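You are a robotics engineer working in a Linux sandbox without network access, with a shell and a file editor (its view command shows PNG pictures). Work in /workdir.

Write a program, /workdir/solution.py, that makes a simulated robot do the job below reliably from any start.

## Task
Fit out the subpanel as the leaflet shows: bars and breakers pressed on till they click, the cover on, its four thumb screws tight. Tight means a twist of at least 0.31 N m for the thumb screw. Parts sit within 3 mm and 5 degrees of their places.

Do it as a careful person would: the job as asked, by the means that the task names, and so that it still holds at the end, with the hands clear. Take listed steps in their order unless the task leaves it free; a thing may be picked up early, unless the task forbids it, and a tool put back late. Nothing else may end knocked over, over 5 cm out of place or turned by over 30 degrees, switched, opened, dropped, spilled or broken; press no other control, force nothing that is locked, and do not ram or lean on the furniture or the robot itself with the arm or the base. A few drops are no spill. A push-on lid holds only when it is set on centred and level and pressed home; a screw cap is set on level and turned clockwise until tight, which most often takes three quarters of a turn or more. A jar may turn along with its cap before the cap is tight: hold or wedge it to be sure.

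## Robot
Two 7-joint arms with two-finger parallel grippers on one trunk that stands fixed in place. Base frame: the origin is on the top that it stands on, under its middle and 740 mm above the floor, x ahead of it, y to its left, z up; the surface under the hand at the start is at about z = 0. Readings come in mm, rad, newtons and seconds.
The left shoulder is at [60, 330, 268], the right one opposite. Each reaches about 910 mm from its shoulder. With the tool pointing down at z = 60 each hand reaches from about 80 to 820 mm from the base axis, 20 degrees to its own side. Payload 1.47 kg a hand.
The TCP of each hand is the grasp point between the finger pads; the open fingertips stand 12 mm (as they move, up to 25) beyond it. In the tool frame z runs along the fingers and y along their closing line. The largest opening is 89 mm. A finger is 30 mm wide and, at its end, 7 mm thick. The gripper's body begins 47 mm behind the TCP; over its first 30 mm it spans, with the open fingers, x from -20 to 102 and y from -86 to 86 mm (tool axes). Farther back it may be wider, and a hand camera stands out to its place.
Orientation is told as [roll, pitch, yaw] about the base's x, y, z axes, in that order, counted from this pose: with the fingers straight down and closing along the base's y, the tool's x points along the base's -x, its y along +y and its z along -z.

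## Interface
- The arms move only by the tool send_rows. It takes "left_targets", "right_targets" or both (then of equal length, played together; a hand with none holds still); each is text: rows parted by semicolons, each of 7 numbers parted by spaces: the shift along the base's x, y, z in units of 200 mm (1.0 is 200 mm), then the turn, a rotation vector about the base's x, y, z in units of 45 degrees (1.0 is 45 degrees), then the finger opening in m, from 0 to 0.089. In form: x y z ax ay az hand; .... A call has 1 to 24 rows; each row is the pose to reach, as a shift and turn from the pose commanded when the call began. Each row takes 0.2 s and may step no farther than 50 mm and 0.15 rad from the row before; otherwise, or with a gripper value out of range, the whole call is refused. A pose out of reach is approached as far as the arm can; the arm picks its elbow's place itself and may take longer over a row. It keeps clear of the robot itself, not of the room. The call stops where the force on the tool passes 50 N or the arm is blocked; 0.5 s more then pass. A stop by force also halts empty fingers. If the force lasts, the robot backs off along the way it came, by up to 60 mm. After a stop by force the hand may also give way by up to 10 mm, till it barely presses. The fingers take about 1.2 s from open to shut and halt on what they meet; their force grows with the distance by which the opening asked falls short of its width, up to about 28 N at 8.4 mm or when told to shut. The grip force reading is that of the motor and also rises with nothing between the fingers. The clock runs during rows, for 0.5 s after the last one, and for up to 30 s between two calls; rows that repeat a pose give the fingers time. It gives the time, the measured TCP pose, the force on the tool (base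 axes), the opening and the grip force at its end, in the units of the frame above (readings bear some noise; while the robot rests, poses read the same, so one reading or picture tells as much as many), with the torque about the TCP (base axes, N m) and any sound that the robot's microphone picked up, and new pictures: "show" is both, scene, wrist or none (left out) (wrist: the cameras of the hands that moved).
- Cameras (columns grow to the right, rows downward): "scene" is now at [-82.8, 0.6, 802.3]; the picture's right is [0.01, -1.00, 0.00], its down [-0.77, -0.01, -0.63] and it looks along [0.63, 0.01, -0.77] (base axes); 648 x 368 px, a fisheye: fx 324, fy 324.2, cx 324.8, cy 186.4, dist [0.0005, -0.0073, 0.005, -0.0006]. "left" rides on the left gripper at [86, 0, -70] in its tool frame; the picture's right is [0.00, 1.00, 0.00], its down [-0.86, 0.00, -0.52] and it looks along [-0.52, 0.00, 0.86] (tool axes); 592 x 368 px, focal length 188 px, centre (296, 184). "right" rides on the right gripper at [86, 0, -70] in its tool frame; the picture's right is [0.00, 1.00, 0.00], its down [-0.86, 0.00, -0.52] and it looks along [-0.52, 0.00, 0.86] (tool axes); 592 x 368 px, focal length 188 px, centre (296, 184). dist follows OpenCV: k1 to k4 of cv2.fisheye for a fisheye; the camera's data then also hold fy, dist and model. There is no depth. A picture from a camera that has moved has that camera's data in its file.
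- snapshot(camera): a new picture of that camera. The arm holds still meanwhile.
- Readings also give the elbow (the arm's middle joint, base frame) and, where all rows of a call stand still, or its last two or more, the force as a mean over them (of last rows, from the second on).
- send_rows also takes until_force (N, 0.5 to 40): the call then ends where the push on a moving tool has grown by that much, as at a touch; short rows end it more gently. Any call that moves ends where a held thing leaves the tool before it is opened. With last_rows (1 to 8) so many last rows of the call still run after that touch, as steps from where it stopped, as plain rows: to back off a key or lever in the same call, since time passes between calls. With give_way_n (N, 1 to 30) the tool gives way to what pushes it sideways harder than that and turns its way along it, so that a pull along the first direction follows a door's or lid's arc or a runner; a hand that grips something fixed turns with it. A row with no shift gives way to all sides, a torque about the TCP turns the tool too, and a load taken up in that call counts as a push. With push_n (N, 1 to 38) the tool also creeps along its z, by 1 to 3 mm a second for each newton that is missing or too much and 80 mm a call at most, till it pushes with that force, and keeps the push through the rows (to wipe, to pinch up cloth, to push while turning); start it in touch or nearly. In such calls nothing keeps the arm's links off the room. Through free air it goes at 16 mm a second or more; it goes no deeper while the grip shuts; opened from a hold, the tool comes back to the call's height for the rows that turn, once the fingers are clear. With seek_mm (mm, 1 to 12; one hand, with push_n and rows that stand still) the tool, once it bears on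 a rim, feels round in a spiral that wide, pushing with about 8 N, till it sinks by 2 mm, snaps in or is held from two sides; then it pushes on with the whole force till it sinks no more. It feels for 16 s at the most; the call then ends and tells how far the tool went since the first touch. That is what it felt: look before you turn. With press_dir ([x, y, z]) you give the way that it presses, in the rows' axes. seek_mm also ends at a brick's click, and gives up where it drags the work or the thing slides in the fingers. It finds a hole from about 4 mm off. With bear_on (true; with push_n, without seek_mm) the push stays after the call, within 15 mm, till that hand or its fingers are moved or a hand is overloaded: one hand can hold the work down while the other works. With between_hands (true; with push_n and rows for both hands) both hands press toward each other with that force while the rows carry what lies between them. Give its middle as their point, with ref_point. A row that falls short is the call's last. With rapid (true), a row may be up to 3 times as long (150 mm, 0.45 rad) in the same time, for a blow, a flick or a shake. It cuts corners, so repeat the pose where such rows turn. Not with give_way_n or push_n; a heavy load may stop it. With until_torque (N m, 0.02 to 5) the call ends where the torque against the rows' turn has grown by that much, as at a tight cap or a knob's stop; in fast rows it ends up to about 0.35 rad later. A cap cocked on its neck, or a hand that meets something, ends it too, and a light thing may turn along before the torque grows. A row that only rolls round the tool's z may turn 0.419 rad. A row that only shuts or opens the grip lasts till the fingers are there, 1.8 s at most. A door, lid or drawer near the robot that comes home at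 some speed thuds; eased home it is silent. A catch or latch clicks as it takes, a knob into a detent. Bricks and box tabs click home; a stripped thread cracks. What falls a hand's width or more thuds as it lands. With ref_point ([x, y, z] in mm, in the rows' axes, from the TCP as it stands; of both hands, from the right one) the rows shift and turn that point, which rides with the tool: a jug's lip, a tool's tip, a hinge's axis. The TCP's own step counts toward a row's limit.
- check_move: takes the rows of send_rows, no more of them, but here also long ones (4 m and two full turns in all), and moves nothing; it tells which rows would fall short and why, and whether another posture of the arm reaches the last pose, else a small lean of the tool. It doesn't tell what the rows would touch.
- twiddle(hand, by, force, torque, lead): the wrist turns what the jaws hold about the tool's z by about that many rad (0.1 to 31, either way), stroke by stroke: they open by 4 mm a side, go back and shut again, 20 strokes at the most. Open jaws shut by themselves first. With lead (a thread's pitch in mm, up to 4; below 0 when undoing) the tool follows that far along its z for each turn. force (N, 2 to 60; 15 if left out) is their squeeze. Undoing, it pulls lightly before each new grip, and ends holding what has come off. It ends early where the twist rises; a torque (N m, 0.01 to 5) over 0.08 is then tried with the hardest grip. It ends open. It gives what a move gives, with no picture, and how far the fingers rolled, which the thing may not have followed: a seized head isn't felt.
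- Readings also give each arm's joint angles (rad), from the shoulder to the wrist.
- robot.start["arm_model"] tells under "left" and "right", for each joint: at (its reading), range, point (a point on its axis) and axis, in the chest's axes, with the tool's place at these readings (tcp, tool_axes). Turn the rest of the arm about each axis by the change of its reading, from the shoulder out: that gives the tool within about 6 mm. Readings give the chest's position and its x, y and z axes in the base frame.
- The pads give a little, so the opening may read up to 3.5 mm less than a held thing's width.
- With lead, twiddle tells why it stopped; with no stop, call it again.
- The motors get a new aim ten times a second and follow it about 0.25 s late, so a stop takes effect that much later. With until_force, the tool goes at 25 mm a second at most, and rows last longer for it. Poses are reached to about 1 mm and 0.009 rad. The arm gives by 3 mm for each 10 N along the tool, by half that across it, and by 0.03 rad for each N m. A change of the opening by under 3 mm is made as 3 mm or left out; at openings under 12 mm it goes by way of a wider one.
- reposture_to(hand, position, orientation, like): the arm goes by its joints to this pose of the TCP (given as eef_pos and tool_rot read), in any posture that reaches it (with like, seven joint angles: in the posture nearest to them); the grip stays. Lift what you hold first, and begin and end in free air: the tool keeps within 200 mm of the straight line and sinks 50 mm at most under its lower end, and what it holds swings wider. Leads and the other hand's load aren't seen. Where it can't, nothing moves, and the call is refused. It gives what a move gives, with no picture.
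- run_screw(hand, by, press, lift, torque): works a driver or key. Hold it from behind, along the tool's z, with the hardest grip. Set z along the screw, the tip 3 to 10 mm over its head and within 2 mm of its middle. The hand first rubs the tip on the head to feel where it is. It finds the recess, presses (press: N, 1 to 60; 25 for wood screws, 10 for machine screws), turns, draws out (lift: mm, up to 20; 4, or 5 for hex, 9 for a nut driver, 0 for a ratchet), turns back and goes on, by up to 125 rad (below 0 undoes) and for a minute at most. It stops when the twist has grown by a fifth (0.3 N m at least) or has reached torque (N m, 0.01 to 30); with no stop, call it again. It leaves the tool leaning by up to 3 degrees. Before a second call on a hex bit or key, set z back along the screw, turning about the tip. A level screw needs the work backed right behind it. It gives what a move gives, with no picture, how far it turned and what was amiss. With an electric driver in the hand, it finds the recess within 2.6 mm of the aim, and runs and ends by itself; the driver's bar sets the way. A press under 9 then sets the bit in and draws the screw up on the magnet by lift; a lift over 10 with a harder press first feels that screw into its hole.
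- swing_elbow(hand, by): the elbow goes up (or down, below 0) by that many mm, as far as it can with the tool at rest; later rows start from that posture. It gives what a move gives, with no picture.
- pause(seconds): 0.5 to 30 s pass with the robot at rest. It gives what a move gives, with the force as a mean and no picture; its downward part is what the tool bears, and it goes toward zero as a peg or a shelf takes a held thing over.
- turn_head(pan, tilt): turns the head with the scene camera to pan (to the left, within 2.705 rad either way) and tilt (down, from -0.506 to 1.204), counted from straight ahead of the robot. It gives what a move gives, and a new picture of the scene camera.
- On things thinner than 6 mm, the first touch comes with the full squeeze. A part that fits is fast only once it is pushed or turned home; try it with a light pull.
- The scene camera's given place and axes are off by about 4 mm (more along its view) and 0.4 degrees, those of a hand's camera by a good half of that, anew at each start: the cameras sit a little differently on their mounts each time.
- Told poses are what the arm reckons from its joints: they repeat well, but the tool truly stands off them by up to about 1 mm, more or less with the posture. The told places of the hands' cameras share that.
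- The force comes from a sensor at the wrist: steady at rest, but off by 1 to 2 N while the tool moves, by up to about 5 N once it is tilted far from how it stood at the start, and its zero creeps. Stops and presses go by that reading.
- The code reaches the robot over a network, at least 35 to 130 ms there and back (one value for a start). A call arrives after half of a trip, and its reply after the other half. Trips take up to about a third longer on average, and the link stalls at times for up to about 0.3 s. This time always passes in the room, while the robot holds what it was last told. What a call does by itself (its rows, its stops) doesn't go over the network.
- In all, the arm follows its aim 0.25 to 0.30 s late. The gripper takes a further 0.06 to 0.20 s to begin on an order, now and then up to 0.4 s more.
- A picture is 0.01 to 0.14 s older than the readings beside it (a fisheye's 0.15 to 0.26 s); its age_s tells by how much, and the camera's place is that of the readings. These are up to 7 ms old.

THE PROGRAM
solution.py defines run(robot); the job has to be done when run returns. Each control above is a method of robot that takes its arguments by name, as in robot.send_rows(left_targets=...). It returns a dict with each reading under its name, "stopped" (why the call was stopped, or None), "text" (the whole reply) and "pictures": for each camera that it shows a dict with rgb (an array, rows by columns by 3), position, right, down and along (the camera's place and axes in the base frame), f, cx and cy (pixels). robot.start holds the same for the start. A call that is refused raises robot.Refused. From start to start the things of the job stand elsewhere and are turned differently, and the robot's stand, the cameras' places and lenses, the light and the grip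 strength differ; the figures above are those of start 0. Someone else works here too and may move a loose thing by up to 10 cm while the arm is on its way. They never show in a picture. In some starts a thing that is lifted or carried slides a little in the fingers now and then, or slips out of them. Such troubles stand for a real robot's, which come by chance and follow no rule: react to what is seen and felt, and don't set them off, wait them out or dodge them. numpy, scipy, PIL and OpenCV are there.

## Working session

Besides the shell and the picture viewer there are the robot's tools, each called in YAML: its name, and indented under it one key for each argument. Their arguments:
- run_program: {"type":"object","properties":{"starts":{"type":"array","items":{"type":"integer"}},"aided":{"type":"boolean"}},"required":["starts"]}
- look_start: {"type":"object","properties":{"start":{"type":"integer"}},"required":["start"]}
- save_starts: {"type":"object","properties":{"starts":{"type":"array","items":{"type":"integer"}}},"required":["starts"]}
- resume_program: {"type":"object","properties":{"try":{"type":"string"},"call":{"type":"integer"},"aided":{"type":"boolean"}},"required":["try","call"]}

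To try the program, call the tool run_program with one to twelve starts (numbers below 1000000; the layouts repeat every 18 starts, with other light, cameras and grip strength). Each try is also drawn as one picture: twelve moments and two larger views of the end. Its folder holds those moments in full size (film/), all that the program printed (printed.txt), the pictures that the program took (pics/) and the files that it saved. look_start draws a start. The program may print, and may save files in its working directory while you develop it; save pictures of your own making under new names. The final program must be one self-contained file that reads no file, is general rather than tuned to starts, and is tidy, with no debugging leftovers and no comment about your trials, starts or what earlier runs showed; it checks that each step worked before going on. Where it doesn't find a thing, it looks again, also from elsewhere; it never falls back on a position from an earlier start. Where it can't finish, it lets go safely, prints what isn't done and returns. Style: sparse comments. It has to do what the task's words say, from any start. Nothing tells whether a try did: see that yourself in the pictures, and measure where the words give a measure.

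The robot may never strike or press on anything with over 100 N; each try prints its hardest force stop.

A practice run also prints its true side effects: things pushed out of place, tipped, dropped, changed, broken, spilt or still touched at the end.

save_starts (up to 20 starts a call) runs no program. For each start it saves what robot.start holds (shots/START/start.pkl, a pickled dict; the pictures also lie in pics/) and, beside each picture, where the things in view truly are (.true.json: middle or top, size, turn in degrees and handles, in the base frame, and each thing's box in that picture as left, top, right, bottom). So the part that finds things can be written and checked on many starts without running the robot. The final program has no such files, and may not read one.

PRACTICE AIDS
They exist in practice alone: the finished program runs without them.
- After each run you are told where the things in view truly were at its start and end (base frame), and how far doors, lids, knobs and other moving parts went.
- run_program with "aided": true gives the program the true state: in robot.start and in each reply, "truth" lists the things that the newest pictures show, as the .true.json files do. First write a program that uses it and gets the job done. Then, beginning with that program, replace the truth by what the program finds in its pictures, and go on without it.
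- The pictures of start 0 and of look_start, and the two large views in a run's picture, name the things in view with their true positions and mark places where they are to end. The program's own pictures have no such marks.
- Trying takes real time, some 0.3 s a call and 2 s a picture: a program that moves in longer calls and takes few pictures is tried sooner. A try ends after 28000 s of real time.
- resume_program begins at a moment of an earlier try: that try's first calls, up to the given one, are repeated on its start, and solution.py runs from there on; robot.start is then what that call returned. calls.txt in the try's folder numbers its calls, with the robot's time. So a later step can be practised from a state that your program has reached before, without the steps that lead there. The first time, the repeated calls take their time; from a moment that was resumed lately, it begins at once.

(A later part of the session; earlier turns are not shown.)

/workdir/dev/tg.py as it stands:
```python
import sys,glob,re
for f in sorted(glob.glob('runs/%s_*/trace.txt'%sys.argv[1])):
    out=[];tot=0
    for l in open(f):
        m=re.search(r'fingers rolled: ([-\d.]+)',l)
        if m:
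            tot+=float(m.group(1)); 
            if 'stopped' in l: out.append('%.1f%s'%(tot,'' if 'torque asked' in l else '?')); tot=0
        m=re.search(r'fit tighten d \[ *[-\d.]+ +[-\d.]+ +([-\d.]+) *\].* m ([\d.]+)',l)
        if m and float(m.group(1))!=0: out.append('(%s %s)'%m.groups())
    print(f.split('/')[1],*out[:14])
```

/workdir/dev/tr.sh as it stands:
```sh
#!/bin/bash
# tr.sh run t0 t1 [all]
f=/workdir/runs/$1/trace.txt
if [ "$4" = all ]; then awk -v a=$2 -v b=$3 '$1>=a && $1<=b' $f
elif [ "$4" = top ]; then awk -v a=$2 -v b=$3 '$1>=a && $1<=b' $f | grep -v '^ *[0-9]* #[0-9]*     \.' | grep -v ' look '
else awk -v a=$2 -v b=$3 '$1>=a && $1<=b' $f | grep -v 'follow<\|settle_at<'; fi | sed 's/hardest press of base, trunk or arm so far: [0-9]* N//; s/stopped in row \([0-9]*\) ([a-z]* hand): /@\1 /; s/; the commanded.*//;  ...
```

run_program:
  starts: [161,162,164,169,170,172,173,174,175,176,177,178]
  aided: true

```text
start 161: the program ran to its end; ended at 1888 s after 746 calls; force stops 0; side effects: none; picture: runs/035_start161/film.png
truly, at the start (base frame, mm): dead front cover middle [396.0, -487.0, 38.0], turned 36.0 degrees; double breaker middle [402.0, 344.0, 51.0], turned 88.0 degrees; plug-on breaker middle [511.0, 145.0, 51.0], turned 88.0 degrees; plug-on breaker middle [517.0, 361.0, 51.0], turned 88.0 degrees; plug-on breaker middle [396.0, 148.0, 51.0], turned 88.0 degrees; plug-on breaker middle [513.0, 199.0, 51.0], turned 88.0 degrees; plug-on breaker middle [398.0, 211.0, 51.0], turned 88.0 degrees; plug-on breaker middle [516.0, 307.0, 51.0], turned 88.0 degrees; plug-on breaker middle [514.0, 253.0, 51.0], turned 88.0 degrees; plug-on breaker middle [400.0, 274.0, 51.0], turned 88.0 degrees; neutral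 bar middle [684.0, 349.0, 20.0], turned 55.0 degrees; ground bar middle [649.0, 185.0, 24.0], turned 88.0 degrees; thumb screw middle [597.0, 160.0, 21.0], turned 88.0 degrees; thumb screw middle [598.0, 220.0, 21.0], turned 88.0 degrees; thumb screw middle [600.0, 280.0, 21.0], turned 88.0 degrees; thumb screw middle [613.0, 441.0, 14.0], turned -101.0 degrees
truly, at the end (base frame, mm): dead front cover middle [499.0, -70.0, 74.0], turned 90.0 degrees; double breaker middle [498.0, -172.0, 47.0], turned 90.0 degrees; plug-on breaker middle [498.0, -134.0, 47.0], turned 90.0 degrees; plug-on breaker middle [498.0, -108.0, 47.0], turned 90.0 degrees; plug-on breaker middle [498.0, -83.0, 47.0], turned 90.0 degrees; plug-on breaker middle [498.0, -57.0, 47.0], turned 90.0 degrees; plug-on breaker middle [498.0, -32.0, 47.0], turned 90.0 degrees; plug-on breaker middle [498.0, 44.0, 47.0], turned 90.0 degrees; plug-on breaker middle [498.0, 19.0, 47.0], turned 90.0 degrees; plug-on breaker middle [498.0, -7.0, 47.0], turned 90.0 degrees; thumb screw middle [581.0, -218.0, 62.0], turned -80.0 degrees; thumb screw middle [415.0, -218.0, 62.0], turned 1.0 degrees; thumb screw middle [581.0, 78.0, 62.0], turned -76.0 degrees; thumb screw middle [415.0, 78.0, 62.0], turned -25.0 degrees; cover rest middle [453.0, -403.0, 10.0], turned 83.0 degrees; breaker board middle [509.0, 253.0, 9.0], turned 88.0 degrees
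984 screw: it does not turn down tight; trying again
1013 screw: it sticks where it is; trying again
end 1887.5 calls 746 pics 98 cpu 50

start 162: the program ran to its end; ended at 1783 s after 729 calls; force stops 0; side effects: none; picture: runs/035_start162/film.png
truly, at the start (base frame, mm): dead front cover middle [501.0, -486.0, 38.0], turned -6.0 degrees; double breaker middle [401.0, 296.0, 51.0], turned 90.0 degrees; plug-on breaker middle [517.0, 101.0, 51.0], turned 90.0 degrees; plug-on breaker middle [516.0, 317.0, 51.0], turned 90.0 degrees; plug-on breaker middle [402.0, 100.0, 51.0], turned 90.0 degrees; plug-on breaker middle [516.0, 155.0, 51.0], turned 90.0 degrees; plug-on breaker middle [401.0, 163.0, 51.0], turned 90.0 degrees; plug-on breaker middle [516.0, 263.0, 51.0], turned 90.0 degrees; plug-on breaker middle [516.0, 209.0, 51.0], turned 90.0 degrees; plug-on breaker middle [401.0, 226.0, 51.0], turned 90.0 degrees; neutral bar middle [678.0, 320.0, 23.0], turned 43.0 degrees; ground bar middle [653.0, 145.0, 24.0], turned 90.0 degrees; thumb screw middle [602.0, 119.0, 21.0], turned 90.0 degrees; thumb screw middle [668.0, 63.0, 14.0], turned -50.0 degrees; thumb screw middle [601.0, 239.0, 21.0], turned 90.0 degrees; thumb screw middle [687.0, 238.0, 9.0], turned 52.0 degrees
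truly, at the end (base frame, mm): dead front cover middle [498.0, -120.0, 74.0], turned -90.0 degrees; double breaker middle [497.0, -221.0, 47.0], turned 90.0 degrees; plug-on breaker middle [498.0, -183.0, 47.0], turned 90.0 degrees; plug-on breaker middle [498.0, -158.0, 47.0], turned 90.0 degrees; plug-on breaker middle [498.0, -132.0, 47.0], turned 90.0 degrees; plug-on breaker middle [498.0, -107.0, 47.0], turned 90.0 degrees; plug-on breaker middle [498.0, -82.0, 47.0], turned 90.0 degrees; plug-on breaker middle [498.0, -5.0, 47.0], turned 90.0 degrees; plug-on breaker middle [498.0, -31.0, 47.0], turned 90.0 degrees; plug-on breaker middle [498.0, -56.0, 47.0], turned 90.0 degrees; thumb screw middle [414.0, -268.0, 62.0], turned -19.0 degrees; thumb screw middle [580.0, -268.0, 62.0], turned 159.0 degrees; thumb screw middle [581.0, 28.0, 62.0], turned -79.0 degrees; thumb screw middle [415.0, 28.0, 62.0], turned 77.0 degrees; cover rest middle [476.0, -441.0, 10.0], turned 86.0 degrees; breaker board middle [511.0, 209.0, 9.0], turned 90.0 degrees
end 1783.5 calls 729 pics 88 cpu 52

start 164: the program ran to its end; ended at 2018 s after 809 calls; force stops 0; side effects: none; picture: runs/035_start164/film.png
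truly, at the start (base frame, mm): dead front cover middle [465.0, -549.0, 38.0], turned -137.0 degrees; double breaker middle [403.0, 281.0, 51.0], turned 97.0 degrees; plug-on breaker middle [540.0, 100.0, 51.0], turned 97.0 degrees; plug-on breaker middle [515.0, 315.0, 51.0], turned 97.0 degrees; plug-on breaker middle [426.0, 87.0, 51.0], turned 97.0 degrees; plug-on breaker middle [534.0, 154.0, 51.0], turned 97.0 degrees; plug-on breaker middle [419.0, 149.0, 51.0], turned 97.0 degrees; plug-on breaker middle [521.0, 261.0, 51.0], turned 97.0 degrees; plug-on breaker middle [528.0, 208.0, 51.0], turned 97.0 degrees; plug-on breaker middle [411.0, 212.0, 51.0], turned 97.0 degrees; neutral bar middle [700.0, 361.0, 6.0], turned 122.0 degrees; ground bar middle [695.0, 91.0, 20.0], turned -33.0 degrees; thumb screw middle [623.0, 128.0, 21.0], turned 97.0 degrees; thumb screw middle [632.0, 29.0, 14.0], turned 176.0 degrees; thumb screw middle [608.0, 247.0, 21.0], turned 97.0 degrees; thumb screw middle [601.0, 307.0, 21.0], turned 97.0 degrees
truly, at the end (base frame, mm): dead front cover middle [498.0, -119.0, 74.0], turned -90.0 degrees; double breaker middle [498.0, -221.0, 47.0], turned 90.0 degrees; plug-on breaker middle [498.0, -132.0, 47.0], turned 90.0 degrees; plug-on breaker middle [498.0, -157.0, 47.0], turned 90.0 degrees; plug-on breaker middle [498.0, -183.0, 47.0], turned 90.0 degrees; plug-on breaker middle [498.0, -106.0, 47.0], turned 90.0 degrees; plug-on breaker middle [498.0, -81.0, 47.0], turned 90.0 degrees; plug-on breaker middle [498.0, -5.0, 47.0], turned 90.0 degrees; plug-on breaker middle [498.0, -30.0, 47.0], turned 90.0 degrees; plug-on breaker middle [498.0, -56.0, 47.0], turned 90.0 degrees; thumb screw middle [581.0, -267.0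, 62.0], turned -65.0 degrees; thumb screw middle [415.0, -267.0, 62.0], turned -52.0 degrees; thumb screw middle [581.0, 29.0, 62.0], turned -65.0 degrees; thumb screw middle [415.0, 29.0, 62.0], turned -77.0 degrees; cover rest middle [456.0, -470.0, 10.0], turned 102.0 degrees; breaker board middle [523.0, 207.0, 9.0], turned 97.0 degrees
443 red: it slipped out of the fingers; trying again
end 2017.8 calls 809 pics 110 cpu 105

start 169: the program ran to its end; ended at 1860 s after 717 calls; force stops 0; side effects: none; picture: runs/035_start169/film.png
truly, at the start (base frame, mm): dead front cover middle [385.0, -485.0, 38.0], turned -154.0 degrees; double breaker middle [362.0, 344.0, 51.0], turned 99.0 degrees; plug-on breaker middle [505.0, 168.0, 51.0], turned 99.0 degrees; plug-on breaker middle [472.0, 381.0, 51.0], turned 99.0 degrees; plug-on breaker middle [392.0, 150.0, 51.0], turned 99.0 degrees; plug-on breaker middle [497.0, 221.0, 51.0], turned 99.0 degrees; plug-on breaker middle [382.0, 212.0, 51.0], turned 99.0 degrees; plug-on breaker middle [481.0, 328.0, 51.0], turned 99.0 degrees; plug-on breaker middle [489.0, 274.0, 51.0], turned 99.0 degrees; plug-on breaker middle [372.0, 274.0, 51.0], turned 99.0 degrees; neutral bar middle [636.0, 339.0, 24.0], turned -97.0 degrees; ground bar middle [634.0, 232.0, 24.0], turned 99.0 degrees; thumb screw middle [689.0, 119.0, 14.0], turned 166.0 degrees; thumb screw middle [577.0, 258.0, 21.0], turned 99.0 degrees; thumb screw middle [568.0, 317.0, 21.0], turned 99.0 degrees; thumb screw middle [559.0, 376.0, 21.0], turned 99.0 degrees
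truly, at the end (base frame, mm): dead front cover middle [499.0, -70.0, 74.0], turned -90.0 degrees; double breaker middle [498.0, -172.0, 47.0], turned 90.0 degrees; plug-on breaker middle [498.0, -133.0, 47.0], turned 90.0 degrees; plug-on breaker middle [498.0, -108.0, 47.0], turned 90.0 degrees; plug-on breaker middle [498.0, -83.0, 47.0], turned 90.0 degrees; plug-on breaker middle [498.0, -57.0, 47.0], turned 90.0 degrees; plug-on breaker middle [498.0, -32.0, 47.0], turned 90.0 degrees; plug-on breaker middle [498.0, 44.0, 47.0], turned 90.0 degrees; plug-on breaker middle [498.0, 19.0, 47.0], turned 90.0 degrees; plug-on breaker middle [498.0, -6.0, 47.0], turned 90.0 degrees; thumb screw middle [581.0, -218.0, 62.0], turned -20.0 degrees; thumb screw middle [415.0, -218.0, 62.0], turned -80.0 degrees; thumb screw middle [581.0, 78.0, 62.0], turned 99.0 degrees; thumb screw middle [415.0, 78.0, 62.0], turned -85.0 degrees; cover rest middle [420.0, -407.0, 10.0], turned 99.0 degrees; breaker board middle [484.0, 274.0, 9.0], turned 99.0 degrees
754 screw: it is not where it was; trying again
end 1860.4 calls 717 pics 90 cpu 58

start 170: the program ran to its end; ended at 3203 s after 1433 calls; force stops 0; side effects: none; picture: runs/035_start170/film.png
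truly, at the start (base frame, mm): dead front cover middle [440.0, -460.0, 38.0], turned 7.0 degrees; double breaker middle [365.0, 290.0, 51.0], turned 90.0 degrees; plug-on breaker middle [481.0, 94.0, 51.0], turned 90.0 degrees; plug-on breaker middle [480.0, 310.0, 51.0], turned 90.0 degrees; plug-on breaker middle [366.0, 94.0, 51.0], turned 90.0 degrees; plug-on breaker middle [481.0, 148.0, 51.0], turned 90.0 degrees; plug-on breaker middle [366.0, 157.0, 51.0], turned 90.0 degrees; plug-on breaker middle [481.0, 256.0, 51.0], turned 90.0 degrees; plug-on breaker middle [481.0, 202.0, 51.0], turned 90.0 degrees; plug-on breaker middle [366.0, 220.0, 51.0], turned 90.0 degrees; neutral bar middle [617.0, 266.0, 24.0], turned 90.0 degrees; ground bar middle [618.0, 138.0, 24.0], turned 90.0 degrees; thumb screw middle [566.0, 112.0, 21.0], turned 90.0 degrees; thumb screw middle [566.0, 172.0, 21.0], turned 90.0 degrees; thumb screw middle [566.0, 232.0, 21.0], turned 90.0 degrees; thumb screw middle [565.0, 292.0, 21.0], turned 90.0 degrees
truly, at the end (base frame, mm): dead front cover middle [498.0, -119.0, 74.0], turned 90.0 degrees; double breaker middle [497.0, -221.0, 47.0], turned 90.0 degrees; plug-on breaker middle [498.0, -183.0, 47.0], turned 90.0 degrees; plug-on breaker middle [498.0, -157.0, 47.0], turned 90.0 degrees; plug-on breaker middle [498.0, -132.0, 47.0], turned 90.0 degrees; plug-on breaker middle [498.0, -107.0, 47.0], turned 90.0 degrees; plug-on breaker middle [498.0, -81.0, 47.0], turned 90.0 degrees; plug-on breaker middle [498.0, -5.0, 47.0], turned 90.0 degrees; plug-on breaker middle [498.0, -30.0, 47.0], turned 90.0 degrees; plug-on breaker middle [498.0, -56.0, 47.0], turned 90.0 degrees; thumb screw middle [580.0, -268.0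, 62.0], turned -72.0 degrees; thumb screw middle [414.0, -267.0, 62.0], turned -166.0 degrees; thumb screw middle [514.0, 63.0, 9.0], turned 52.0 degrees; cover rest middle [469.0, -461.0, 10.0], turned 98.0 degrees; breaker board middle [476.0, 202.0, 9.0], turned 90.0 degrees; subpanel box middle [498.0, -119.0, 28.0], turned 90.0 degrees
301 green: it slipped out of the fingers; trying again
702 cover: it slipped out of the fingers; trying again
1658 screw: it slipped out of the fingers; trying again
3201 thumb screw 4: it was not found
3201 not done: thumb screw 4, all breakers latched
end 3202.9 calls 1424 pics 450 cpu 416

start 172: the program ran to its end; ended at 2050 s after 795 calls; force stops 0; side effects: none; picture: runs/035_start172/film.png
truly, at the start (base frame, mm): dead front cover middle [546.0, -510.0, 34.0], turned 103.0 degrees; double breaker middle [403.0, 293.0, 51.0], turned 90.0 degrees; plug-on breaker middle [518.0, 97.0, 51.0], turned 90.0 degrees; plug-on breaker middle [518.0, 313.0, 51.0], turned 90.0 degrees; plug-on breaker middle [403.0, 97.0, 51.0], turned 90.0 degrees; plug-on breaker middle [518.0, 151.0, 51.0], turned 90.0 degrees; plug-on breaker middle [403.0, 160.0, 51.0], turned 90.0 degrees; plug-on breaker middle [518.0, 259.0, 51.0], turned 90.0 degrees; plug-on breaker middle [518.0, 205.0, 51.0], turned 90.0 degrees; plug-on breaker middle [403.0, 223.0, 51.0], turned 90.0 degrees; neutral bar middle [655.0, 269.0, 24.0], turned 90.0 degrees; ground bar middle [688.0, 118.0, 6.0], turned -92.0 degrees; thumb screw middle [601.0, 374.0, 14.0], turned -165.0 degrees; thumb screw middle [603.0, 175.0, 21.0], turned 90.0 degrees; thumb screw middle [603.0, 235.0, 21.0], turned 90.0 degrees; thumb screw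 middle [603.0, 295.0, 21.0], turned 90.0 degrees
truly, at the end (base frame, mm): dead front cover middle [498.0, -119.0, 74.0], turned 90.0 degrees; double breaker middle [497.0, -221.0, 47.0], turned 90.0 degrees; plug-on breaker middle [498.0, -183.0, 47.0], turned 90.0 degrees; plug-on breaker middle [498.0, -158.0, 47.0], turned 90.0 degrees; plug-on breaker middle [498.0, -132.0, 47.0], turned 90.0 degrees; plug-on breaker middle [498.0, -107.0, 47.0], turned 90.0 degrees; plug-on breaker middle [498.0, -81.0, 47.0], turned 90.0 degrees; plug-on breaker middle [498.0, -5.0, 47.0], turned 90.0 degrees; plug-on breaker middle [498.0, -31.0, 47.0], turned 90.0 degrees; plug-on breaker middle [498.0, -56.0, 47.0], turned 90.0 degrees; thumb screw middle [415.0, 29.0, 62.0], turned 126.0 degrees; thumb screw middle [580.0, -268.0, 62.0], turned -77.0 degrees; thumb screw middle [414.0, -267.0, 62.0], turned -40.0 degrees; thumb screw middle [581.0, 28.0, 62.0], turned -70.0 degrees; cover rest middle [506.0, -447.0, 10.0], turned 101.0 degrees; breaker board middle [494.0, 205.0, 9.0], turned 90.0 degrees
364 white: it slipped out of the fingers; trying again
end 2050.2 calls 795 pics 110 cpu 196

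start 173: the program ran to its end; ended at 1891 s after 772 calls; force stops 0; side effects: none; picture: runs/035_start173/film.png
truly, at the start (base frame, mm): dead front cover middle [424.0, -394.0, 38.0], turned -171.0 degrees; double breaker middle [403.0, 393.0, 51.0], turned 90.0 degrees; plug-on breaker middle [518.0, 197.0, 51.0], turned 90.0 degrees; plug-on breaker middle [518.0, 413.0, 51.0], turned 90.0 degrees; plug-on breaker middle [403.0, 197.0, 51.0], turned 90.0 degrees; plug-on breaker middle [518.0, 251.0, 51.0], turned 90.0 degrees; plug-on breaker middle [403.0, 260.0, 51.0], turned 90.0 degrees; plug-on breaker middle [518.0, 359.0, 51.0], turned 90.0 degrees; plug-on breaker middle [518.0, 305.0, 51.0], turned 90.0 degrees; plug-on breaker middle [403.0, 323.0, 51.0], turned 90.0 degrees; neutral bar middle [655.0, 369.0, 24.0], turned 90.0 degrees; ground bar middle [655.0, 241.0, 24.0], turned 90.0 degrees; thumb screw middle [617.0, 143.0, 14.0], turned 165.0 degrees; thumb screw middle [587.0, 446.0, 9.0], turned 108.0 degrees; thumb screw middle [603.0, 396.0, 21.0], turned -20.0 degrees; thumb screw middle [690.0, 418.0, 14.0], turned -5.0 degrees
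truly, at the end (base frame, mm): dead front cover middle [497.0, -18.0, 74.0], turned -89.0 degrees; double breaker middle [497.0, -120.0, 47.0], turned 91.0 degrees; plug-on breaker middle [497.0, -82.0, 47.0], turned 91.0 degrees; plug-on breaker middle [496.0, -57.0, 47.0], turned 91.0 degrees; plug-on breaker middle [496.0, -31.0, 47.0], turned 91.0 degrees; plug-on breaker middle [496.0, -6.0, 47.0], turned 91.0 degrees; plug-on breaker middle [495.0, 20.0, 47.0], turned 91.0 degrees; plug-on breaker middle [495.0, 96.0, 47.0], turned 91.0 degrees; plug-on breaker middle [495.0, 70.0, 47.0], turned 91.0 degrees; plug-on breaker middle [495.0, 45.0, 47.0], turned 91.0 degrees; thumb screw middle [581.0, -166.0, 62.0], turned -87.0 degrees; thumb screw middle [411.0, 129.0, 62.0], turned -160.0 degrees; thumb screw middle [415.0, -167.0, 62.0], turned -71.0 degrees; thumb screw middle [577.0, 130.0, 62.0], turned -101.0 degrees; cover rest middle [446.0, -356.0, 10.0], turned 84.0 degrees; breaker board middle [513.0, 305.0, 9.0], turned 90.0 degrees
710 screw: it is not where it was; trying again
1573 screw: it does not turn down tight; trying again
1601 screw: it sticks where it is; trying again
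end 1891.4 calls 772 pics 106 cpu 74

start 174: the program ran to its end; ended at 1892 s after 797 calls; force stops 0; side effects: none; picture: runs/035_start174/film.png
truly, at the start (base frame, mm): dead front cover middle [518.0, -424.0, 37.0], turned -61.0 degrees; double breaker middle [394.0, 384.0, 51.0], turned 90.0 degrees; plug-on breaker middle [509.0, 188.0, 51.0], turned 90.0 degrees; plug-on breaker middle [509.0, 404.0, 51.0], turned 90.0 degrees; plug-on breaker middle [394.0, 188.0, 51.0], turned 90.0 degrees; plug-on breaker middle [509.0, 242.0, 51.0], turned 90.0 degrees; plug-on breaker middle [394.0, 251.0, 51.0], turned 90.0 degrees; plug-on breaker middle [509.0, 350.0, 51.0], turned 90.0 degrees; plug-on breaker middle [509.0, 296.0, 51.0], turned 90.0 degrees; plug-on breaker middle [394.0, 314.0, 51.0], turned 90.0 degrees; neutral bar middle [658.0, 388.0, 24.0], turned 86.0 degrees; ground bar middle [650.0, 161.0, 22.0], turned 81.0 degrees; thumb screw middle [594.0, 206.0, 21.0], turned 90.0 degrees; thumb screw middle [594.0, 266.0, 21.0], turned 90.0 degrees; thumb screw middle [594.0, 326.0, 21.0], turned 90.0 degrees; thumb screw middle [567.0, 502.0, 12.0], turned 138.0 degrees
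truly, at the end (base frame, mm): dead front cover middle [497.0, -20.0, 74.0], turned -90.0 degrees; double breaker middle [497.0, -122.0, 47.0], turned 90.0 degrees; plug-on breaker middle [497.0, -83.0, 47.0], turned 90.0 degrees; plug-on breaker middle [497.0, -58.0, 47.0], turned 90.0 degrees; plug-on breaker middle [497.0, -33.0, 47.0], turned 90.0 degrees; plug-on breaker middle [498.0, -7.0, 47.0], turned 90.0 degrees; plug-on breaker middle [498.0, 18.0, 47.0], turned 90.0 degrees; plug-on breaker middle [498.0, 94.0, 47.0], turned 90.0 degrees; plug-on breaker middle [498.0, 69.0, 47.0], turned 90.0 degrees; plug-on breaker middle [498.0, 44.0, 47.0], turned 90.0 degrees; thumb screw middle [580.0, -168.0, 62.0], turned -73.0 degrees; thumb screw middle [414.0, -168.0, 62.0], turned -11.0 degrees; thumb screw middle [581.0, 128.0, 62.0], turned -75.0 degrees; thumb screw middle [415.0, 128.0, 62.0], turned -48.0 degrees; cover rest middle [493.0, -346.0, 10.0], turned 105.0 degrees; breaker board middle [504.0, 296.0, 9.0], turned 90.0 degrees
198 white: it slipped out of the fingers; trying again
270 white: it slipped out of the fingers; trying again
1286 screw: it does not turn down tight; trying again
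1315 screw: it sticks where it is; trying again
end 1891.7 calls 797 pics 110 cpu 54

start 175: the program ran to its end; ended at 2585 s after 999 calls; force stops 0; side effects: none; picture: runs/035_start175/film.png
truly, at the start (base frame, mm): dead front cover middle [534.0, -291.0, 38.0], turned 42.0 degrees; double breaker middle [375.0, 486.0, 51.0], turned 100.0 degrees; plug-on breaker middle [523.0, 313.0, 51.0], turned 100.0 degrees; plug-on breaker middle [485.0, 526.0, 51.0], turned 100.0 degrees; plug-on breaker middle [410.0, 293.0, 51.0], turned 100.0 degrees; plug-on breaker middle [513.0, 366.0, 51.0], turned 100.0 degrees; plug-on breaker middle [399.0, 355.0, 51.0], turned 100.0 degrees; plug-on breaker middle [494.0, 472.0, 51.0], turned 100.0 degrees; plug-on breaker middle [504.0, 419.0, 51.0], turned 100.0 degrees; plug-on breaker middle [388.0, 417.0, 51.0], turned 100.0 degrees; neutral bar middle [622.0, 491.0, 24.0], turned -97.0 degrees; ground bar middle [665.0, 319.0, 24.0], turned 99.0 degrees; thumb screw middle [603.0, 346.0, 21.0], turned 100.0 degrees; thumb screw middle [593.0, 405.0, 21.0], turned 100.0 degrees; thumb screw middle [582.0, 464.0, 21.0], turned 100.0 degrees; thumb screw middle [572.0, 523.0, 21.0], turned 100.0 degrees
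truly, at the end (base frame, mm): dead front cover middle [498.0, 79.0, 74.0], turned 90.0 degrees; double breaker middle [498.0, -22.0, 47.0], turned 90.0 degrees; plug-on breaker middle [498.0, 16.0, 47.0], turned 90.0 degrees; plug-on breaker middle [498.0, 42.0, 47.0], turned 90.0 degrees; plug-on breaker middle [498.0, 169.0, 47.0], turned 90.0 degrees; plug-on breaker middle [498.0, 92.0, 47.0], turned 90.0 degrees; plug-on breaker middle [498.0, 118.0, 47.0], turned 90.0 degrees; plug-on breaker middle [497.0, 194.0, 47.0], turned 90.0 degrees; plug-on breaker middle [498.0, 67.0, 47.0], turned 90.0 degrees; plug-on breaker middle [498.0, 143.0, 47.0], turned 91.0 degrees; thumb screw middle [581.0, -68.0, 62.0], turned -111.0 degrees; thumb screw middle [415.0, -69.0, 62.0], turned -149.0 degrees; thumb screw middle [580.0, 228.0, 62.0], turned -75.0 degrees; thumb screw middle [414.0, 227.0, 62.0], turned -79.0 degrees; breaker board middle [498.0, 402.0, 9.0], turned 97.0 degrees; cover rest middle [522.0, -233.0, 10.0], turned 94.0 degrees
187 white: it slipped out of the fingers; trying again
236 white: the fingers met something; trying again
294 white: the fingers met something; trying again
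316 white: the fingers met something; trying again
340 white: the fingers met something; trying again
364 white: the fingers met something; trying again
388 white: the fingers met something; trying again
429 white: the fingers met something; trying again
452 white: the fingers met something; trying again
476 white: the fingers met something; trying again
498 white: the fingers met something; trying again
2254 screw: it does not turn down tight; trying again
2286 screw: it sticks where it is; trying again
end 2585.0 calls 999 pics 164 cpu 264

start 176: the program ran to its end; ended at 2094 s after 842 calls; force stops 0; side effects: none; picture: runs/035_start176/film.png
truly, at the start (base frame, mm): dead front cover middle [429.0, -469.0, 38.0], turned 17.0 degrees; double breaker middle [403.0, 343.0, 51.0], turned 90.0 degrees; plug-on breaker middle [518.0, 147.0, 51.0], turned 90.0 degrees; plug-on breaker middle [518.0, 363.0, 51.0], turned 90.0 degrees; plug-on breaker middle [403.0, 147.0, 51.0], turned 90.0 degrees; plug-on breaker middle [518.0, 201.0, 51.0], turned 90.0 degrees; plug-on breaker middle [403.0, 210.0, 51.0], turned 90.0 degrees; plug-on breaker middle [518.0, 309.0, 51.0], turned 90.0 degrees; plug-on breaker middle [518.0, 255.0, 51.0], turned 90.0 degrees; plug-on breaker middle [403.0, 273.0, 51.0], turned 90.0 degrees; neutral bar middle [709.0, 373.0, 6.0], turned -95.0 degrees; ground bar middle [642.0, 265.0, 24.0], turned -82.0 degrees; thumb screw middle [603.0, 165.0, 21.0], turned 90.0 degrees; thumb screw middle [603.0, 225.0, 21.0], turned 90.0 degrees; thumb screw middle [603.0, 285.0, 21.0], turned 90.0 degrees; thumb screw middle [599.0, 396.0, 14.0], turned -161.0 degrees
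truly, at the end (base frame, mm): dead front cover middle [498.0, -70.0, 74.0], turned 90.0 degrees; double breaker middle [498.0, -172.0, 47.0], turned 90.0 degrees; plug-on breaker middle [498.0, -133.0, 47.0], turned 90.0 degrees; plug-on breaker middle [498.0, -108.0, 47.0], turned 90.0 degrees; plug-on breaker middle [498.0, -83.0, 47.0], turned 90.0 degrees; plug-on breaker middle [498.0, -57.0, 47.0], turned 90.0 degrees; plug-on breaker middle [498.0, -32.0, 47.0], turned 90.0 degrees; plug-on breaker middle [498.0, 44.0, 47.0], turned 90.0 degrees; plug-on breaker middle [498.0, 19.0, 47.0], turned 90.0 degrees; plug-on breaker middle [498.0, -6.0, 47.0], turned 90.0 degrees; thumb screw middle [581.0, -218.0, 62.0], turned 80.0 degrees; thumb screw middle [415.0, -218.0, 62.0], turned 67.0 degrees; thumb screw middle [581.0, 78.0, 62.0], turned -71.0 degrees; thumb screw middle [415.0, 78.0, 62.0], turned -34.0 degrees; cover rest middle [455.0, -402.0, 10.0], turned 90.0 degrees; breaker board middle [488.0, 255.0, 9.0], turned 90.0 degrees
2020 screw: it does not turn down tight; trying again
2048 screw: it sticks where it is; trying again
end 2094.1 calls 842 pics 115 cpu 110

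start 177: the program ran to its end; ended at 2114 s after 875 calls; force stops 0; side effects: none; picture: runs/035_start177/film.png
truly, at the start (base frame, mm): dead front cover middle [472.0, -466.0, 38.0], turned -174.0 degrees; double breaker middle [390.0, 285.0, 51.0], turned 89.0 degrees; plug-on breaker middle [500.0, 87.0, 51.0], turned 89.0 degrees; plug-on breaker middle [505.0, 303.0, 51.0], turned 89.0 degrees; plug-on breaker middle [385.0, 89.0, 51.0], turned 89.0 degrees; plug-on breaker middle [502.0, 141.0, 51.0], turned 89.0 degrees; plug-on breaker middle [387.0, 152.0, 51.0], turned 89.0 degrees; plug-on breaker middle [504.0, 249.0, 51.0], turned 89.0 degrees; plug-on breaker middle [503.0, 195.0, 51.0], turned 89.0 degrees; plug-on breaker middle [388.0, 215.0, 51.0], turned 89.0 degrees; neutral bar middle [650.0, 330.0, 21.0], turned -91.0 degrees; ground bar middle [654.0, 78.0, 24.0], turned 52.0 degrees; thumb screw middle [592.0, 375.0, 12.0], turned -2.0 degrees; thumb screw middle [452.0, 345.0, 14.0], turned 0.0 degrees; thumb screw middle [588.0, 223.0, 21.0], turned 89.0 degrees; thumb screw middle [590.0, 283.0, 21.0], turned 89.0 degrees
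truly, at the end (base frame, mm): dead front cover middle [497.0, -119.0, 74.0], turned -90.0 degrees; double breaker middle [498.0, -222.0, 47.0], turned 90.0 degrees; plug-on breaker middle [498.0, -184.0, 47.0], turned 90.0 degrees; plug-on breaker middle [498.0, -158.0, 47.0], turned 90.0 degrees; plug-on breaker middle [497.0, -133.0, 47.0], turned 90.0 degrees; plug-on breaker middle [497.0, -107.0, 47.0], turned 90.0 degrees; plug-on breaker middle [497.0, -82.0, 47.0], turned 90.0 degrees; plug-on breaker middle [497.0, -6.0, 47.0], turned 90.0 degrees; plug-on breaker middle [497.0, -31.0, 47.0], turned 90.0 degrees; plug-on breaker middle [497.0, -57.0, 47.0], turned 90.0 degrees; thumb screw middle [414.0, 28.0, 62.0], turned 73.0 degrees; thumb screw middle [580.0, 28.0, 62.0], turned 150.0 degrees; thumb screw middle [581.0, -268.0, 62.0], turned 43.0 degrees; thumb screw middle [415.0, -268.0, 62.0], turned 54.0 degrees; cover rest middle [472.0, -466.0, 10.0], turned 96.0 degrees; breaker board middle [498.0, 195.0, 9.0], turned 89.0 degrees
1358 screw: it is not where it was; trying again
1678 screw: it does not turn down tight; trying again
1711 screw: it sticks where it is; trying again
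end 2113.5 calls 875 pics 131 cpu 103

start 178: the program ran to its end; ended at 2320 s after 934 calls; force stops 0; side effects: none; picture: runs/035_start178/film.png
truly, at the start (base frame, mm): dead front cover middle [501.0, -557.0, 37.0], turned -108.0 degrees; double breaker middle [424.0, 292.0, 51.0], turned 87.0 degrees; plug-on breaker middle [529.0, 91.0, 51.0], turned 87.0 degrees; plug-on breaker middle [540.0, 306.0, 51.0], turned 87.0 degrees; plug-on breaker middle [414.0, 96.0, 51.0], turned 87.0 degrees; plug-on breaker middle [532.0, 144.0, 51.0], turned 87.0 degrees; plug-on breaker middle [418.0, 159.0, 51.0], turned 87.0 degrees; plug-on breaker middle [537.0, 252.0, 51.0], turned 87.0 degrees; plug-on breaker middle [535.0, 198.0, 51.0], turned 87.0 degrees; plug-on breaker middle [421.0, 222.0, 51.0], turned 87.0 degrees; neutral bar middle [704.0, 185.0, 6.0], turned 93.0 degrees; ground bar middle [652.0, 60.0, 23.0], turned -95.0 degrees; thumb screw middle [615.0, 104.0, 21.0], turned 87.0 degrees; thumb screw middle [618.0, 164.0, 21.0], turned 87.0 degrees; thumb screw middle [621.0, 224.0, 21.0], turned 87.0 degrees; thumb screw middle [624.0, 372.0, 12.0], turned -15.0 degrees
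truly, at the end (base frame, mm): dead front cover middle [497.0, -120.0, 74.0], turned -90.0 degrees; double breaker middle [497.0, -221.0, 47.0], turned 90.0 degrees; plug-on breaker middle [497.0, -183.0, 47.0], turned 90.0 degrees; plug-on breaker middle [497.0, -158.0, 47.0], turned 90.0 degrees; plug-on breaker middle [497.0, -132.0, 47.0], turned 90.0 degrees; plug-on breaker middle [497.0, -107.0, 47.0], turned 90.0 degrees; plug-on breaker middle [497.0, -82.0, 47.0], turned 90.0 degrees; plug-on breaker middle [497.0, -5.0, 47.0], turned 90.0 degrees; plug-on breaker middle [497.0, -31.0, 47.0], turned 90.0 degrees; plug-on breaker middle [497.0, -56.0, 47.0], turned 90.0 degrees; thumb screw middle [580.0, -268.0, 62.0], turned -70.0 degrees; thumb screw middle [414.0, -268.0, 62.0], turned -70.0 degrees; thumb screw middle [580.0, 28.0, 62.0], turned -95.0 degrees; thumb screw middle [414.0, 28.0, 62.0], turned 13.0 degrees; cover rest middle [505.0, -458.0, 10.0], turned 106.0 degrees; breaker board middle [514.0, 198.0, 9.0], turned 89.0 degrees
264 silver: it slipped out of the fingers; trying again
408 white: it slipped out of the fingers; trying again
486 white: it slipped out of the fingers; trying again
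2034 screw: it does not turn down tight; trying again
end 2319.8 calls 934 pics 146 cpu 203
```

```bash
cd /workdir; python3 dev/tg.py 035 | cut -c1-200; grep -c leant runs/035_*/trace.txt; dev/tr.sh 035_start161 940 1060 all | grep -v look | cut -c1-260 | tail -42
```

```text
035_start161 24.6? 0.0 25.4 25.2 26.7
035_start162 24.8 25.6 25.2 25.3
035_start164 24.6 25.5 24.7 25.3
035_start169 24.6 25.3 25.2 25.6
035_start170 25.2 25.3 24.6
035_start172 25.2 25.4 24.7 25.6
035_start173 24.6 25.4 24.6? 0.0 25.4
035_start174 24.6 24.6? 0.0 25.2 25.3
035_start175 25.9 26.7 24.6? 0.0 25.4
035_start176 24.6 25.4 24.6 24.6? 0.0
035_start177 25.7 25.6 24.6? 0.1 25.8
035_start178 24.6 25.3 25.5 0.0? 25.4
runs/035_start161/trace.txt:0
runs/035_start162/trace.txt:0
runs/035_start164/trace.txt:0
runs/035_start169/trace.txt:0
runs/035_start170/trace.txt:0
runs/035_start172/trace.txt:0
runs/035_start173/trace.txt:0
runs/035_start174/trace.txt:0
runs/035_start175/trace.txt:0
runs/035_start176/trace.txt:0
runs/035_start177/trace.txt:0
runs/035_start178/trace.txt:0
 989 #471 found screw 2 [('0.73', '[ 581 -218.2 48.7] tilt 0 yaw -0.1')] cpu 0
 989 #471 INSPECT screw [ 581.7 -218.3 65.1] -> [ 581 -218.2 48.7] tilt 0 yaw -0.1 cpu 0
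 989 #471 PLAN screw [ 581 -218.2 48.7] tilt 0 yaw -0.1 -> [ 581.7 -218.3 51 ] tilt 0 yaw -150.1 right cost 0 w 25 op 37 rel 35 g [0 0 39.8] leans 0 0 cpu 0.7
 995 #472  r swing<travel<pick<bring_nearer [ 581.1 -218.2 133.4] ln [ 0 0] yaw -60 F [-0.4 0.4 0.9] op 88.9 J [ 29 19 -18 110 7 52 -113]
 996 #473  r grip<travel<pick<bring_nearer [ 581 -218.2 133.3] ln [ 0 0] yaw -60 F [-0.5 0.4 0.8] op 37.1 J [ 29 19 -18 110 7 52 -113]
 996 #474 fit pick d [0 0.2 0 ] turn [0 0 0] m 0.77
 997 #475  r swing<pick<bring_nearer [ 581.3 -218.3 130.2] ln [ 0 0] yaw -60 F [-0.5 0.3 0.8] op 37.1 J [ 28 19 -18 111 7 52 -113]
1002 #476  r ease_to<pick<bring_nearer [ 581 -217.7 88.1] ln [0 0] yaw -60 F [-0.4 0.4 0.7] op 37.1 J [ 28 23 -17 112 9 46 -114]
1004 #477  r grip<pick<bring_nearer [ 580.6 -217.9 89.4] ln [0 0] yaw -60 F [-1.1 0.2 0.8] op 24.8 J [ 28 23 -17 112 9 46 -114]
1005 #478  r ease_to<draw_out<lift<bring_nearer [ 580.6 -217.9 89.4] ln [0 0] yaw -60 F [0.5 0.4 0.7] T [ 100 -270 40] op 24.8 @4 TOUCH
1006 #479  r draw_out<lift<bring_nearer [ 580.6 -217.9 89.3] ln [0 0] yaw -60 F [-4 0.6 4 ] op 24.8 J [ 27 23 -16 112 9 46 -114]
1007 #480  r ease_to<draw_out<lift<bring_nearer [ 580.6 -217.9 89.4] ln [0 0] yaw -60 F [-1.5 -0.1 0.6] T [ 200 -280 0] op 24.8 @5 TOUCH
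1008 #481  r draw_out<lift<bring_nearer [ 580.7 -217.9 89.3] ln [0 0] yaw -60 F [-5.3 0.4 3.6] op 24.8 J [ 27 23 -16 112 9 46 -114]
1010 #482  r ease_to<draw_out<lift<bring_nearer [ 580.7 -217.9 89.3] ln [0 0] yaw -60 F [-1.5 0.4 0.7] T [ 140 -270 30] op 24.8 @5 TOUCH
1011 #483  r draw_out<lift<bring_nearer [ 580.8 -217.9 89.3] ln [0 0] yaw -60 F [-7.1 0.3 3.8] op 24.8 J [ 27 23 -16 112 9 47 -114]
1012 #484  r ease_to<draw_out<lift<bring_nearer [ 580.8 -217.9 89.3] ln [0 0] yaw -60 F [-1.8 1.5 0.8] T [-330 430 50] op 24.8 @6 TOUCH
1013 #485  r draw_out<lift<bring_nearer [ 580.8 -217.8 89.3] ln [0 0] yaw -60 F [-5.7 -0.6 2.1] op 24.8 J [ 27 23 -16 112 8 47 -113]
1013 #485 PRINT screw: it sticks where it is; trying again
1013 #485 LET GO
1014 #486  r ease_to<let_go [ 580.7 -217.9 89.3] ln [0 0] yaw -60 F [-3.5 0.9 1.9] T [-350 200 -50] op 24.8 @1 TOUCH
1015 #487  r grip<release<let_go [ 580.7 -217.8 89.4] ln [0 0] yaw -60 F [-0.4 0.3 0.8] op 30.4 J [ 27 23 -16 113 8 46 -113]
1016 #488  r rise<let_go [ 580.6 -217.9 128.3] ln [0 0] yaw -60 F [-0.3 0.5 0.9] op 30.4 J [ 27 19 -16 111 6 51 -112]
1020 #489  r swing<travel<view_from<refind_box [479 -69.8 240.5] ln [0 0] yaw 180 F [-0.3 0.3 0.8] op 30.4 J [ 49 4 -18 110 1 66 31]
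1022 #490  r grip<travel<view_from<refind_box [479.1 -69.9 240.4] ln [0 0] yaw 180 F [-0.3 0.3 0.7] op 88.9 J [ 49 4 -18 110 1 66 31]
1022 #491 fit track_box d [0.1 0.1 0 ] turn [0 0 0] m 0.88
1023 #492  r swing<travel<view_from<close_views [ 581.1 -218.6 137.6] ln [ 0 0] yaw 180 F [-0.3 0.5 0.6] op 88.9 J [ 31 19 -20 110 8 53 7]
1026 #494  r swing<travel<view_from<close_views [ 581.1 -217.8 137.5] ln [0 0] yaw 90 F [-0.3 0.5 0.7] op 88.9 J [ 33 19 -23 110 9 53 96]
1026 #495 found screw 2 [('0.72', '[ 581.1 -217.8 48.2] tilt 0 yaw -0.0')] cpu 0
1026 #495 INSPECT screw [ 581.1 -217.9 62.8] -> [ 581.1 -217.8 48.2] tilt 0 yaw -0.0 cpu 0
1031 #496  r swing<travel<tighten [ 582.2 -218 128.2] ln [0 0] yaw -78 F [-0.5 0.4 0.7] op 88.9 J [ 29 19 -19 110 8 52 -95]
1032 #497  r grip<travel<tighten [ 582.2 -218 128.2] ln [0 0] yaw -78 F [-0.5 0.5 0.8] op 37.4 J [ 29 19 -19 110 8 52 -95]
1033 #498  r ease_to<travel<tighten [ 581.5 -218.2 122.8] ln [0 0] yaw -78 F [-0.4 0.5 0.9] op 37.4 J [ 29 20 -18 111 8 51 -96]
1033 #499 fit tighten d [-0.9 1.8 0 ] turn [0 0 0] m 0.72
1034 #500  r swing<tighten [ 580.5 -216.1 120.9] ln [0 0] yaw -78 F [-0.2 0.3 0.8] op 37.4 J [ 29 20 -18 111 8 50 -95]
1038 #501  r ease_to<tighten [ 580.7 -216.5 92.1] ln [0 0] yaw -78 F [-0.4 0.5 0.9] op 37.4 J [ 28 23 -17 112 9 47 -96]
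1050 #502  r tighten [ 580.7 -216.6 92.2] ln [0 0] yaw -80 F [-0.7 0.4 1 ] T [ -70 -100 -30] op 37.4 fingers rolled: 0.017 strokes: 2 stopped: the twist at the wrist rose to the torque asked
1051 #503  r grip<tighten [ 580.7 -216.6 92.2] ln [0 0] yaw -80 F [-0.6 0.5 1 ] op 37.4 J [ 28 23 -17 112 9 47 -94]
1052 #504  r rise<tighten [ 580.6 -217.1 129.3] ln [0 0] yaw -80 F [-0.3 0.4 0.7] op 37.4 J [ 28 19 -17 111 7 52 -93]
1055 #505  r swing<travel<view_from<refind_box [478.7 -70.1 240.1] ln [ 0 0] yaw -180 F [-0.2 0.5 0.8] op 37.4 J [ 49 4 -18 111 1 65 31]
1057 #506  r grip<travel<view_from<refind_box [478.8 -70.2 239.9] ln [ 0 0] yaw -180 F [-0.3 0.6 0.8] op 88.5 J [ 49 4 -18 111 1 65 31]
1057 #507 fit track_box d [ 0 -0.1 0 ] turn [0 0 0.1] m 0.88
1058 #508  r swing<travel<view_from<close_views [ 582.4 -218.1 140.3] ln [0 0] yaw -180 F [-0.1 0.6 1 ] op 88.5 J [ 31 19 -20 109 8 54 7]
```

```bash
cd /workdir && grep " tighten \[" runs/035_start161/trace.txt | sed -n '15,19p' | cut -c1-420; echo; grep -h " tighten \[" runs/035_*/trace.txt | grep -o "stopped.*J" | sed 's/[0-9.]\+/N/g' | sort | uniq -c; echo;  grep -h " tighten \[" runs/035_*/trace.txt | grep "stopped" | grep -o "fingers rolled: [0-9.]* strokes: [0-9]* stopped: .\{0,40\}" | sort | uniq -c | sort -k4 -n | cut -c1-110; cat dev/tg.py
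```

```text
 876 #442     . r tighten [ 580.3 -218.3   91.8] ln [-0.  0.] yaw -168 F [-0.5 -0.1  0.7] op 37.4 fingers rolled: 1.571 strokes: 2 J [ 11  22   1 112  -1  46   0]
 879 #443     . r tighten [ 580.4 -217.6   92.2] ln [-0. -0.] yaw -78 F [-0.4  0.1  0.7] op 37.4 J [ -2  22  16 113  -8  46 -84]
 887 #444     . r tighten [ 581.6 -218.3   91.7] ln [ 0. -0.] yaw -168 F [-0.4  0.2  0.7] op 37.4 fingers rolled: 1.571 strokes: 2 J [ 11  22   2 113  -1  46   1]
 890 #445     . r tighten [ 581.3 -218.2   91.6] ln [ 0. -0.] yaw -78 F [-0.6  0.   0.7] op 37.4 J [ -3  22  16 113  -8  46 -84]
 898 #446     . r tighten [ 580.8 -218.2   91.4] ln [-0. -0.] yaw -168 F [-0.6  0.1  0.7] op 37.4 fingers rolled: 1.571 strokes: 2 J [ 10  22   2 113  -1  46   1]

      6 stopped: it turns too hard, or the strokes slip, at about N N m J
      1 stopped: the jaws are shut, and hold nothing J
     47 stopped: the twist at the wrist rose to the torque asked for J

      1 fingers rolled: 0.0 strokes: 0 stopped: the jaws are shut, and hold nothing J [ 
      2 fingers rolled: 0.0 strokes: 2 stopped: the twist at the wrist rose to the torqu
     11 fingers rolled: 0.017 strokes: 2 stopped: the twist at the wrist rose to the torqu
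      1 fingers rolled: 0.122 strokes: 2 stopped: the twist at the wrist rose to the torqu
      2 fingers rolled: 0.157 strokes: 2 stopped: the twist at the wrist rose to the torqu
      3 fingers rolled: 0.175 strokes: 2 stopped: the twist at the wrist rose to the torqu
      1 fingers rolled: 0.192 strokes: 2 stopped: the twist at the wrist rose to the torqu
      4 fingers rolled: 0.279 strokes: 2 stopped: the twist at the wrist rose to the torqu
      3 fingers rolled: 0.297 strokes: 2 stopped: the twist at the wrist rose to the torqu
      1 fingers rolled: 0.349 strokes: 2 stopped: the twist at the wrist rose to the torqu
      1 fingers rolled: 0.384 strokes: 2 stopped: the twist at the wrist rose to the torqu
      4 fingers rolled: 0.454 strokes: 2 stopped: the twist at the wrist rose to the torqu
      1 fingers rolled: 0.524 strokes: 2 stopped: the twist at the wrist rose to the torqu
      1 fingers rolled: 0.698 strokes: 2 stopped: the twist at the wrist rose to the torqu
      1 fingers rolled: 0.803 strokes: 2 stopped: the twist at the wrist rose to the torqu
      6 fingers rolled: 1.047 strokes: 3 stopped: it turns too hard, or the strokes slip, 
      8 fingers rolled: 1.047 strokes: 3 stopped: the twist at the wrist rose to the torqu
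      2 fingers rolled: 1.134 strokes: 3 stopped: the twist at the wrist rose to the torqu
      1 fingers rolled: 1.204 strokes: 3 stopped: the twist at the wrist rose to the torqu
import sys,glob,re
for f in sorted(glob.glob('runs/%s_*/trace.txt'%sys.argv[1])):
    out=[];tot=0
    for l in open(f):
        m=re.search(r'fingers rolled: ([-\d.]+)',l)
        if m:
            tot+=float(m.group(1)); 
            if 'stopped' in l: out.append('%.1f%s'%(tot,'' if 'torque asked' in l else '?')); tot=0
        m=re.search(r'fit tighten d \[ *[-\d.]+ +[-\d.]+ +([-\d.]+) *\].* m ([\d.]+)',l)
        if m and float(m.group(1))!=0: out.append('(%s %s)'%m.groups())
    print(f.split('/')[1],*out[:14])
```

```bash
cd /workdir && grep -h " tighten \[" runs/035_*/trace.txt | grep -o "too hard.* N m"; dev/tr.sh 035_start178 2005 2075 all | grep -v look | cut -c1-230 | head -24; dev/tr.sh 035_start161 955 985 all | grep -v look | cut -c1-250 | head -8
```

```text
too hard, or the strokes slip, at about 0.34 N m
too hard, or the strokes slip, at about 0.32 N m
too hard, or the strokes slip, at about 0.33 N m
too hard, or the strokes slip, at about 0.36 N m
too hard, or the strokes slip, at about 0.34 N m
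too hard, or the strokes slip, at about 0.37 N m
2005 #828  l ease_to<travel<put<bring_nearer [417.5 43.7 107.5] ln [-36 10] yaw 75 F [ 0.6 -0.1 -0.2] op 24.5 J [ 42 8 -17 134 58 48 -124]
2005 #829 in_hand d [0.1 0 0.1] turn [0 0 0] m 0.61
2005 #829 fit track_box d [ 0.3 -0.6 0 ] turn [0 0 0.1] m 0.81
2006 #830  l swing<aim<put<bring_nearer [418 42.8 106.3] ln [-36 10] yaw 75 F [ 0.4 -0.1 0 ] op 24.5 J [ 42 8 -17 134 59 48 -125]
2007 #831  l ease_to<feel_in<put<bring_nearer [417.9 42.8 98.7] ln [-36 10] yaw 75 F [ 0.5 -0.2 0 ] op 24.5 J [ 42 9 -17 134 60 47 -126]
2010 #832  l ease_to<arrived<feel_in<put [418 43.5 88.4] ln [-36 10] yaw 75 F [0.4 0 0.7] T [-20 30 10] op 24.5 @13 TOUCH
2012 #833  l grip<release<put<bring_nearer [417.9 43.5 88.2] ln [-36 10] yaw 75 F [ 0.3 -0.1 -0.1] op 34.3 J [ 42 11 -16 134 61 47 -128]
2013 #834  l rise<tighten [417.5 43.4 132.6] ln [-36 10] yaw 75 F [ 0.2 0.3 -0.5] op 34.3 J [ 42 5 -17 134 54 49 -120]
2016 #835  l swing<travel<tighten [402.5 39.1 147 ] ln [-16 10] yaw 151 F [ 0.4 -0.1 0.1] op 34.3 J [ 47 3 -15 129 26 52 -13]
2018 #836  l swing<travel<tighten [413.2 27.3 128.1] ln [ 0 0] yaw -131 F [ 0.4 -0.4 -0.1] op 34.3 J [ 55 7 -15 127 2 47 88]
2020 #837  l grip<travel<tighten [413.2 27.3 128 ] ln [ 0 0] yaw -131 F [ 0.5 -0.4 0 ] op 37.7 J [ 55 7 -15 127 2 47 88]
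2020 #838  l ease_to<travel<tighten [413.4 26.9 123.2] ln [ 0 0] yaw -131 F [ 0.7 -0.1 0.4] op 37.7 J [ 55 7 -15 127 3 46 88]
2020 #839 fit tighten d [1 0.3 0 ] turn [0 0 0] m 0.11
2021 #840  l swing<tighten [413.2 27.1 120.9] ln [ 0 0] yaw -131 F [ 0.5 -0.1 -0.3] op 37.7 J [ 55 8 -15 127 3 45 88]
2025 #841  l ease_to<tighten [413.7 26.8 92.3] ln [ 0 0] yaw -131 F [ 0.5 -0.3 0.3] op 37.7 J [ 60 11 -19 128 6 41 86]
2028 #842  l tighten [413.7 26.8 92.4] ln [ 0 0] yaw -131 F [ 0.5 -0.3 0.2] T [20 70 20] op 0.0 fingers rolled: 0.0 strokes: 0 stopped: the jaws are shut, and hold nothing J [ 60 11 -19 128 
2030 #843  l grip<tighten [413.7 26.8 92.3] ln [ 0 0] yaw -131 F [ 0.6 -0.4 0.3] op 36.7 J [ 60 11 -19 128 6 41 86]
2031 #844  l rise<tighten [413.5 26.6 129.2] ln [0 0] yaw -131 F [ 0.5 -0.1 -0.4] op 36.7 J [ 60 7 -20 127 3 47 88]
2033 #845  l swing<travel<view_from<refind_box [ 476.8 -120.8 240.5] ln [0 0] yaw 180 F [ 0.1 -0.6 -0.7] op 36.7 J [ 61 30 -20 76 10 76 41]
2034 #846  l grip<travel<view_from<refind_box [ 476.7 -121.2 239.8] ln [0 0] yaw 180 F [ 0.4 -0.4 -0.4] op 88.7 J [ 61 30 -20 76 10 76 41]
2034 #847 fit track_box d [0 0.2 0 ] turn [ 0 0 -0.1] m 0.84
2034 #847 PRINT screw: it does not turn down tight; trying again
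2034 #847 LET GO
2035 #848  l swing<travel<view_from<refind_box [ 476.7 -121.2 239.8] ln [0 0] yaw 180 F [ 0.5 -0.5 -0.3] op 88.7 J [ 61 30 -20 76 10 76 41]
 955 #456  r tighten [ 580.5 -218.3 90.4] ln [0 0] yaw -168 F [-0.4 0.3 0.8] op 37.4 fingers rolled: 1.571 strokes: 2 J [ 9 22 3 112 -2 46 1]
 958 #457  r tighten [ 581 -218.7 90.8] ln [0 0] yaw -78 F [-0.5 0.3 0.5] op 37.4 J [ -5 23 18 112 -10 46 -83]
 975 #458  r tighten [ 580.5 -218.5 90.7] ln [0 0] yaw -123 F [-0.7 0.4 0.7] T [-50 -90 -20] op 37.4 fingers rolled: 1.047 strokes: 3 stopped: it turns too hard, or the strokes slip, at abou
 976 #459  r grip<tighten [ 580.5 -218.5 90.7] ln [0 0] yaw -123 F [-0.5 0.3 0.7] op 37.4 J [ 2 22 11 112 -6 46 -41]
 977 #460  r rise<tighten [ 580.7 -219 129 ] ln [0 0] yaw -123 F [-0.3 0.3 0.7] op 37.4 J [ 2 18 11 111 -5 51 -41]
 978 #461  r travel<view_from<refind_box<tighten [ 580.1 -218.9 140.2] ln [0 0] yaw -123 F [-0.4 0.5 0.5] op 37.4 J [ 2 17 11 110 -5 53 -42]
 980 #462  r swing<travel<view_from<refind_box [ 579.7 -219.3 140.1] ln [0 0] yaw -123 F [-0.5 0.4 0.7] op 37.4 J [ 30 18 -20 110 8 53 -50]
 982 #463  r swing<travel<view_from<refind_box [479.6 -70.7 240.1] ln [ 0 0] yaw 180 F [-0.7 0.4 0.7] op 37.4 J [ 48 4 -17 110 1 66 31]
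```

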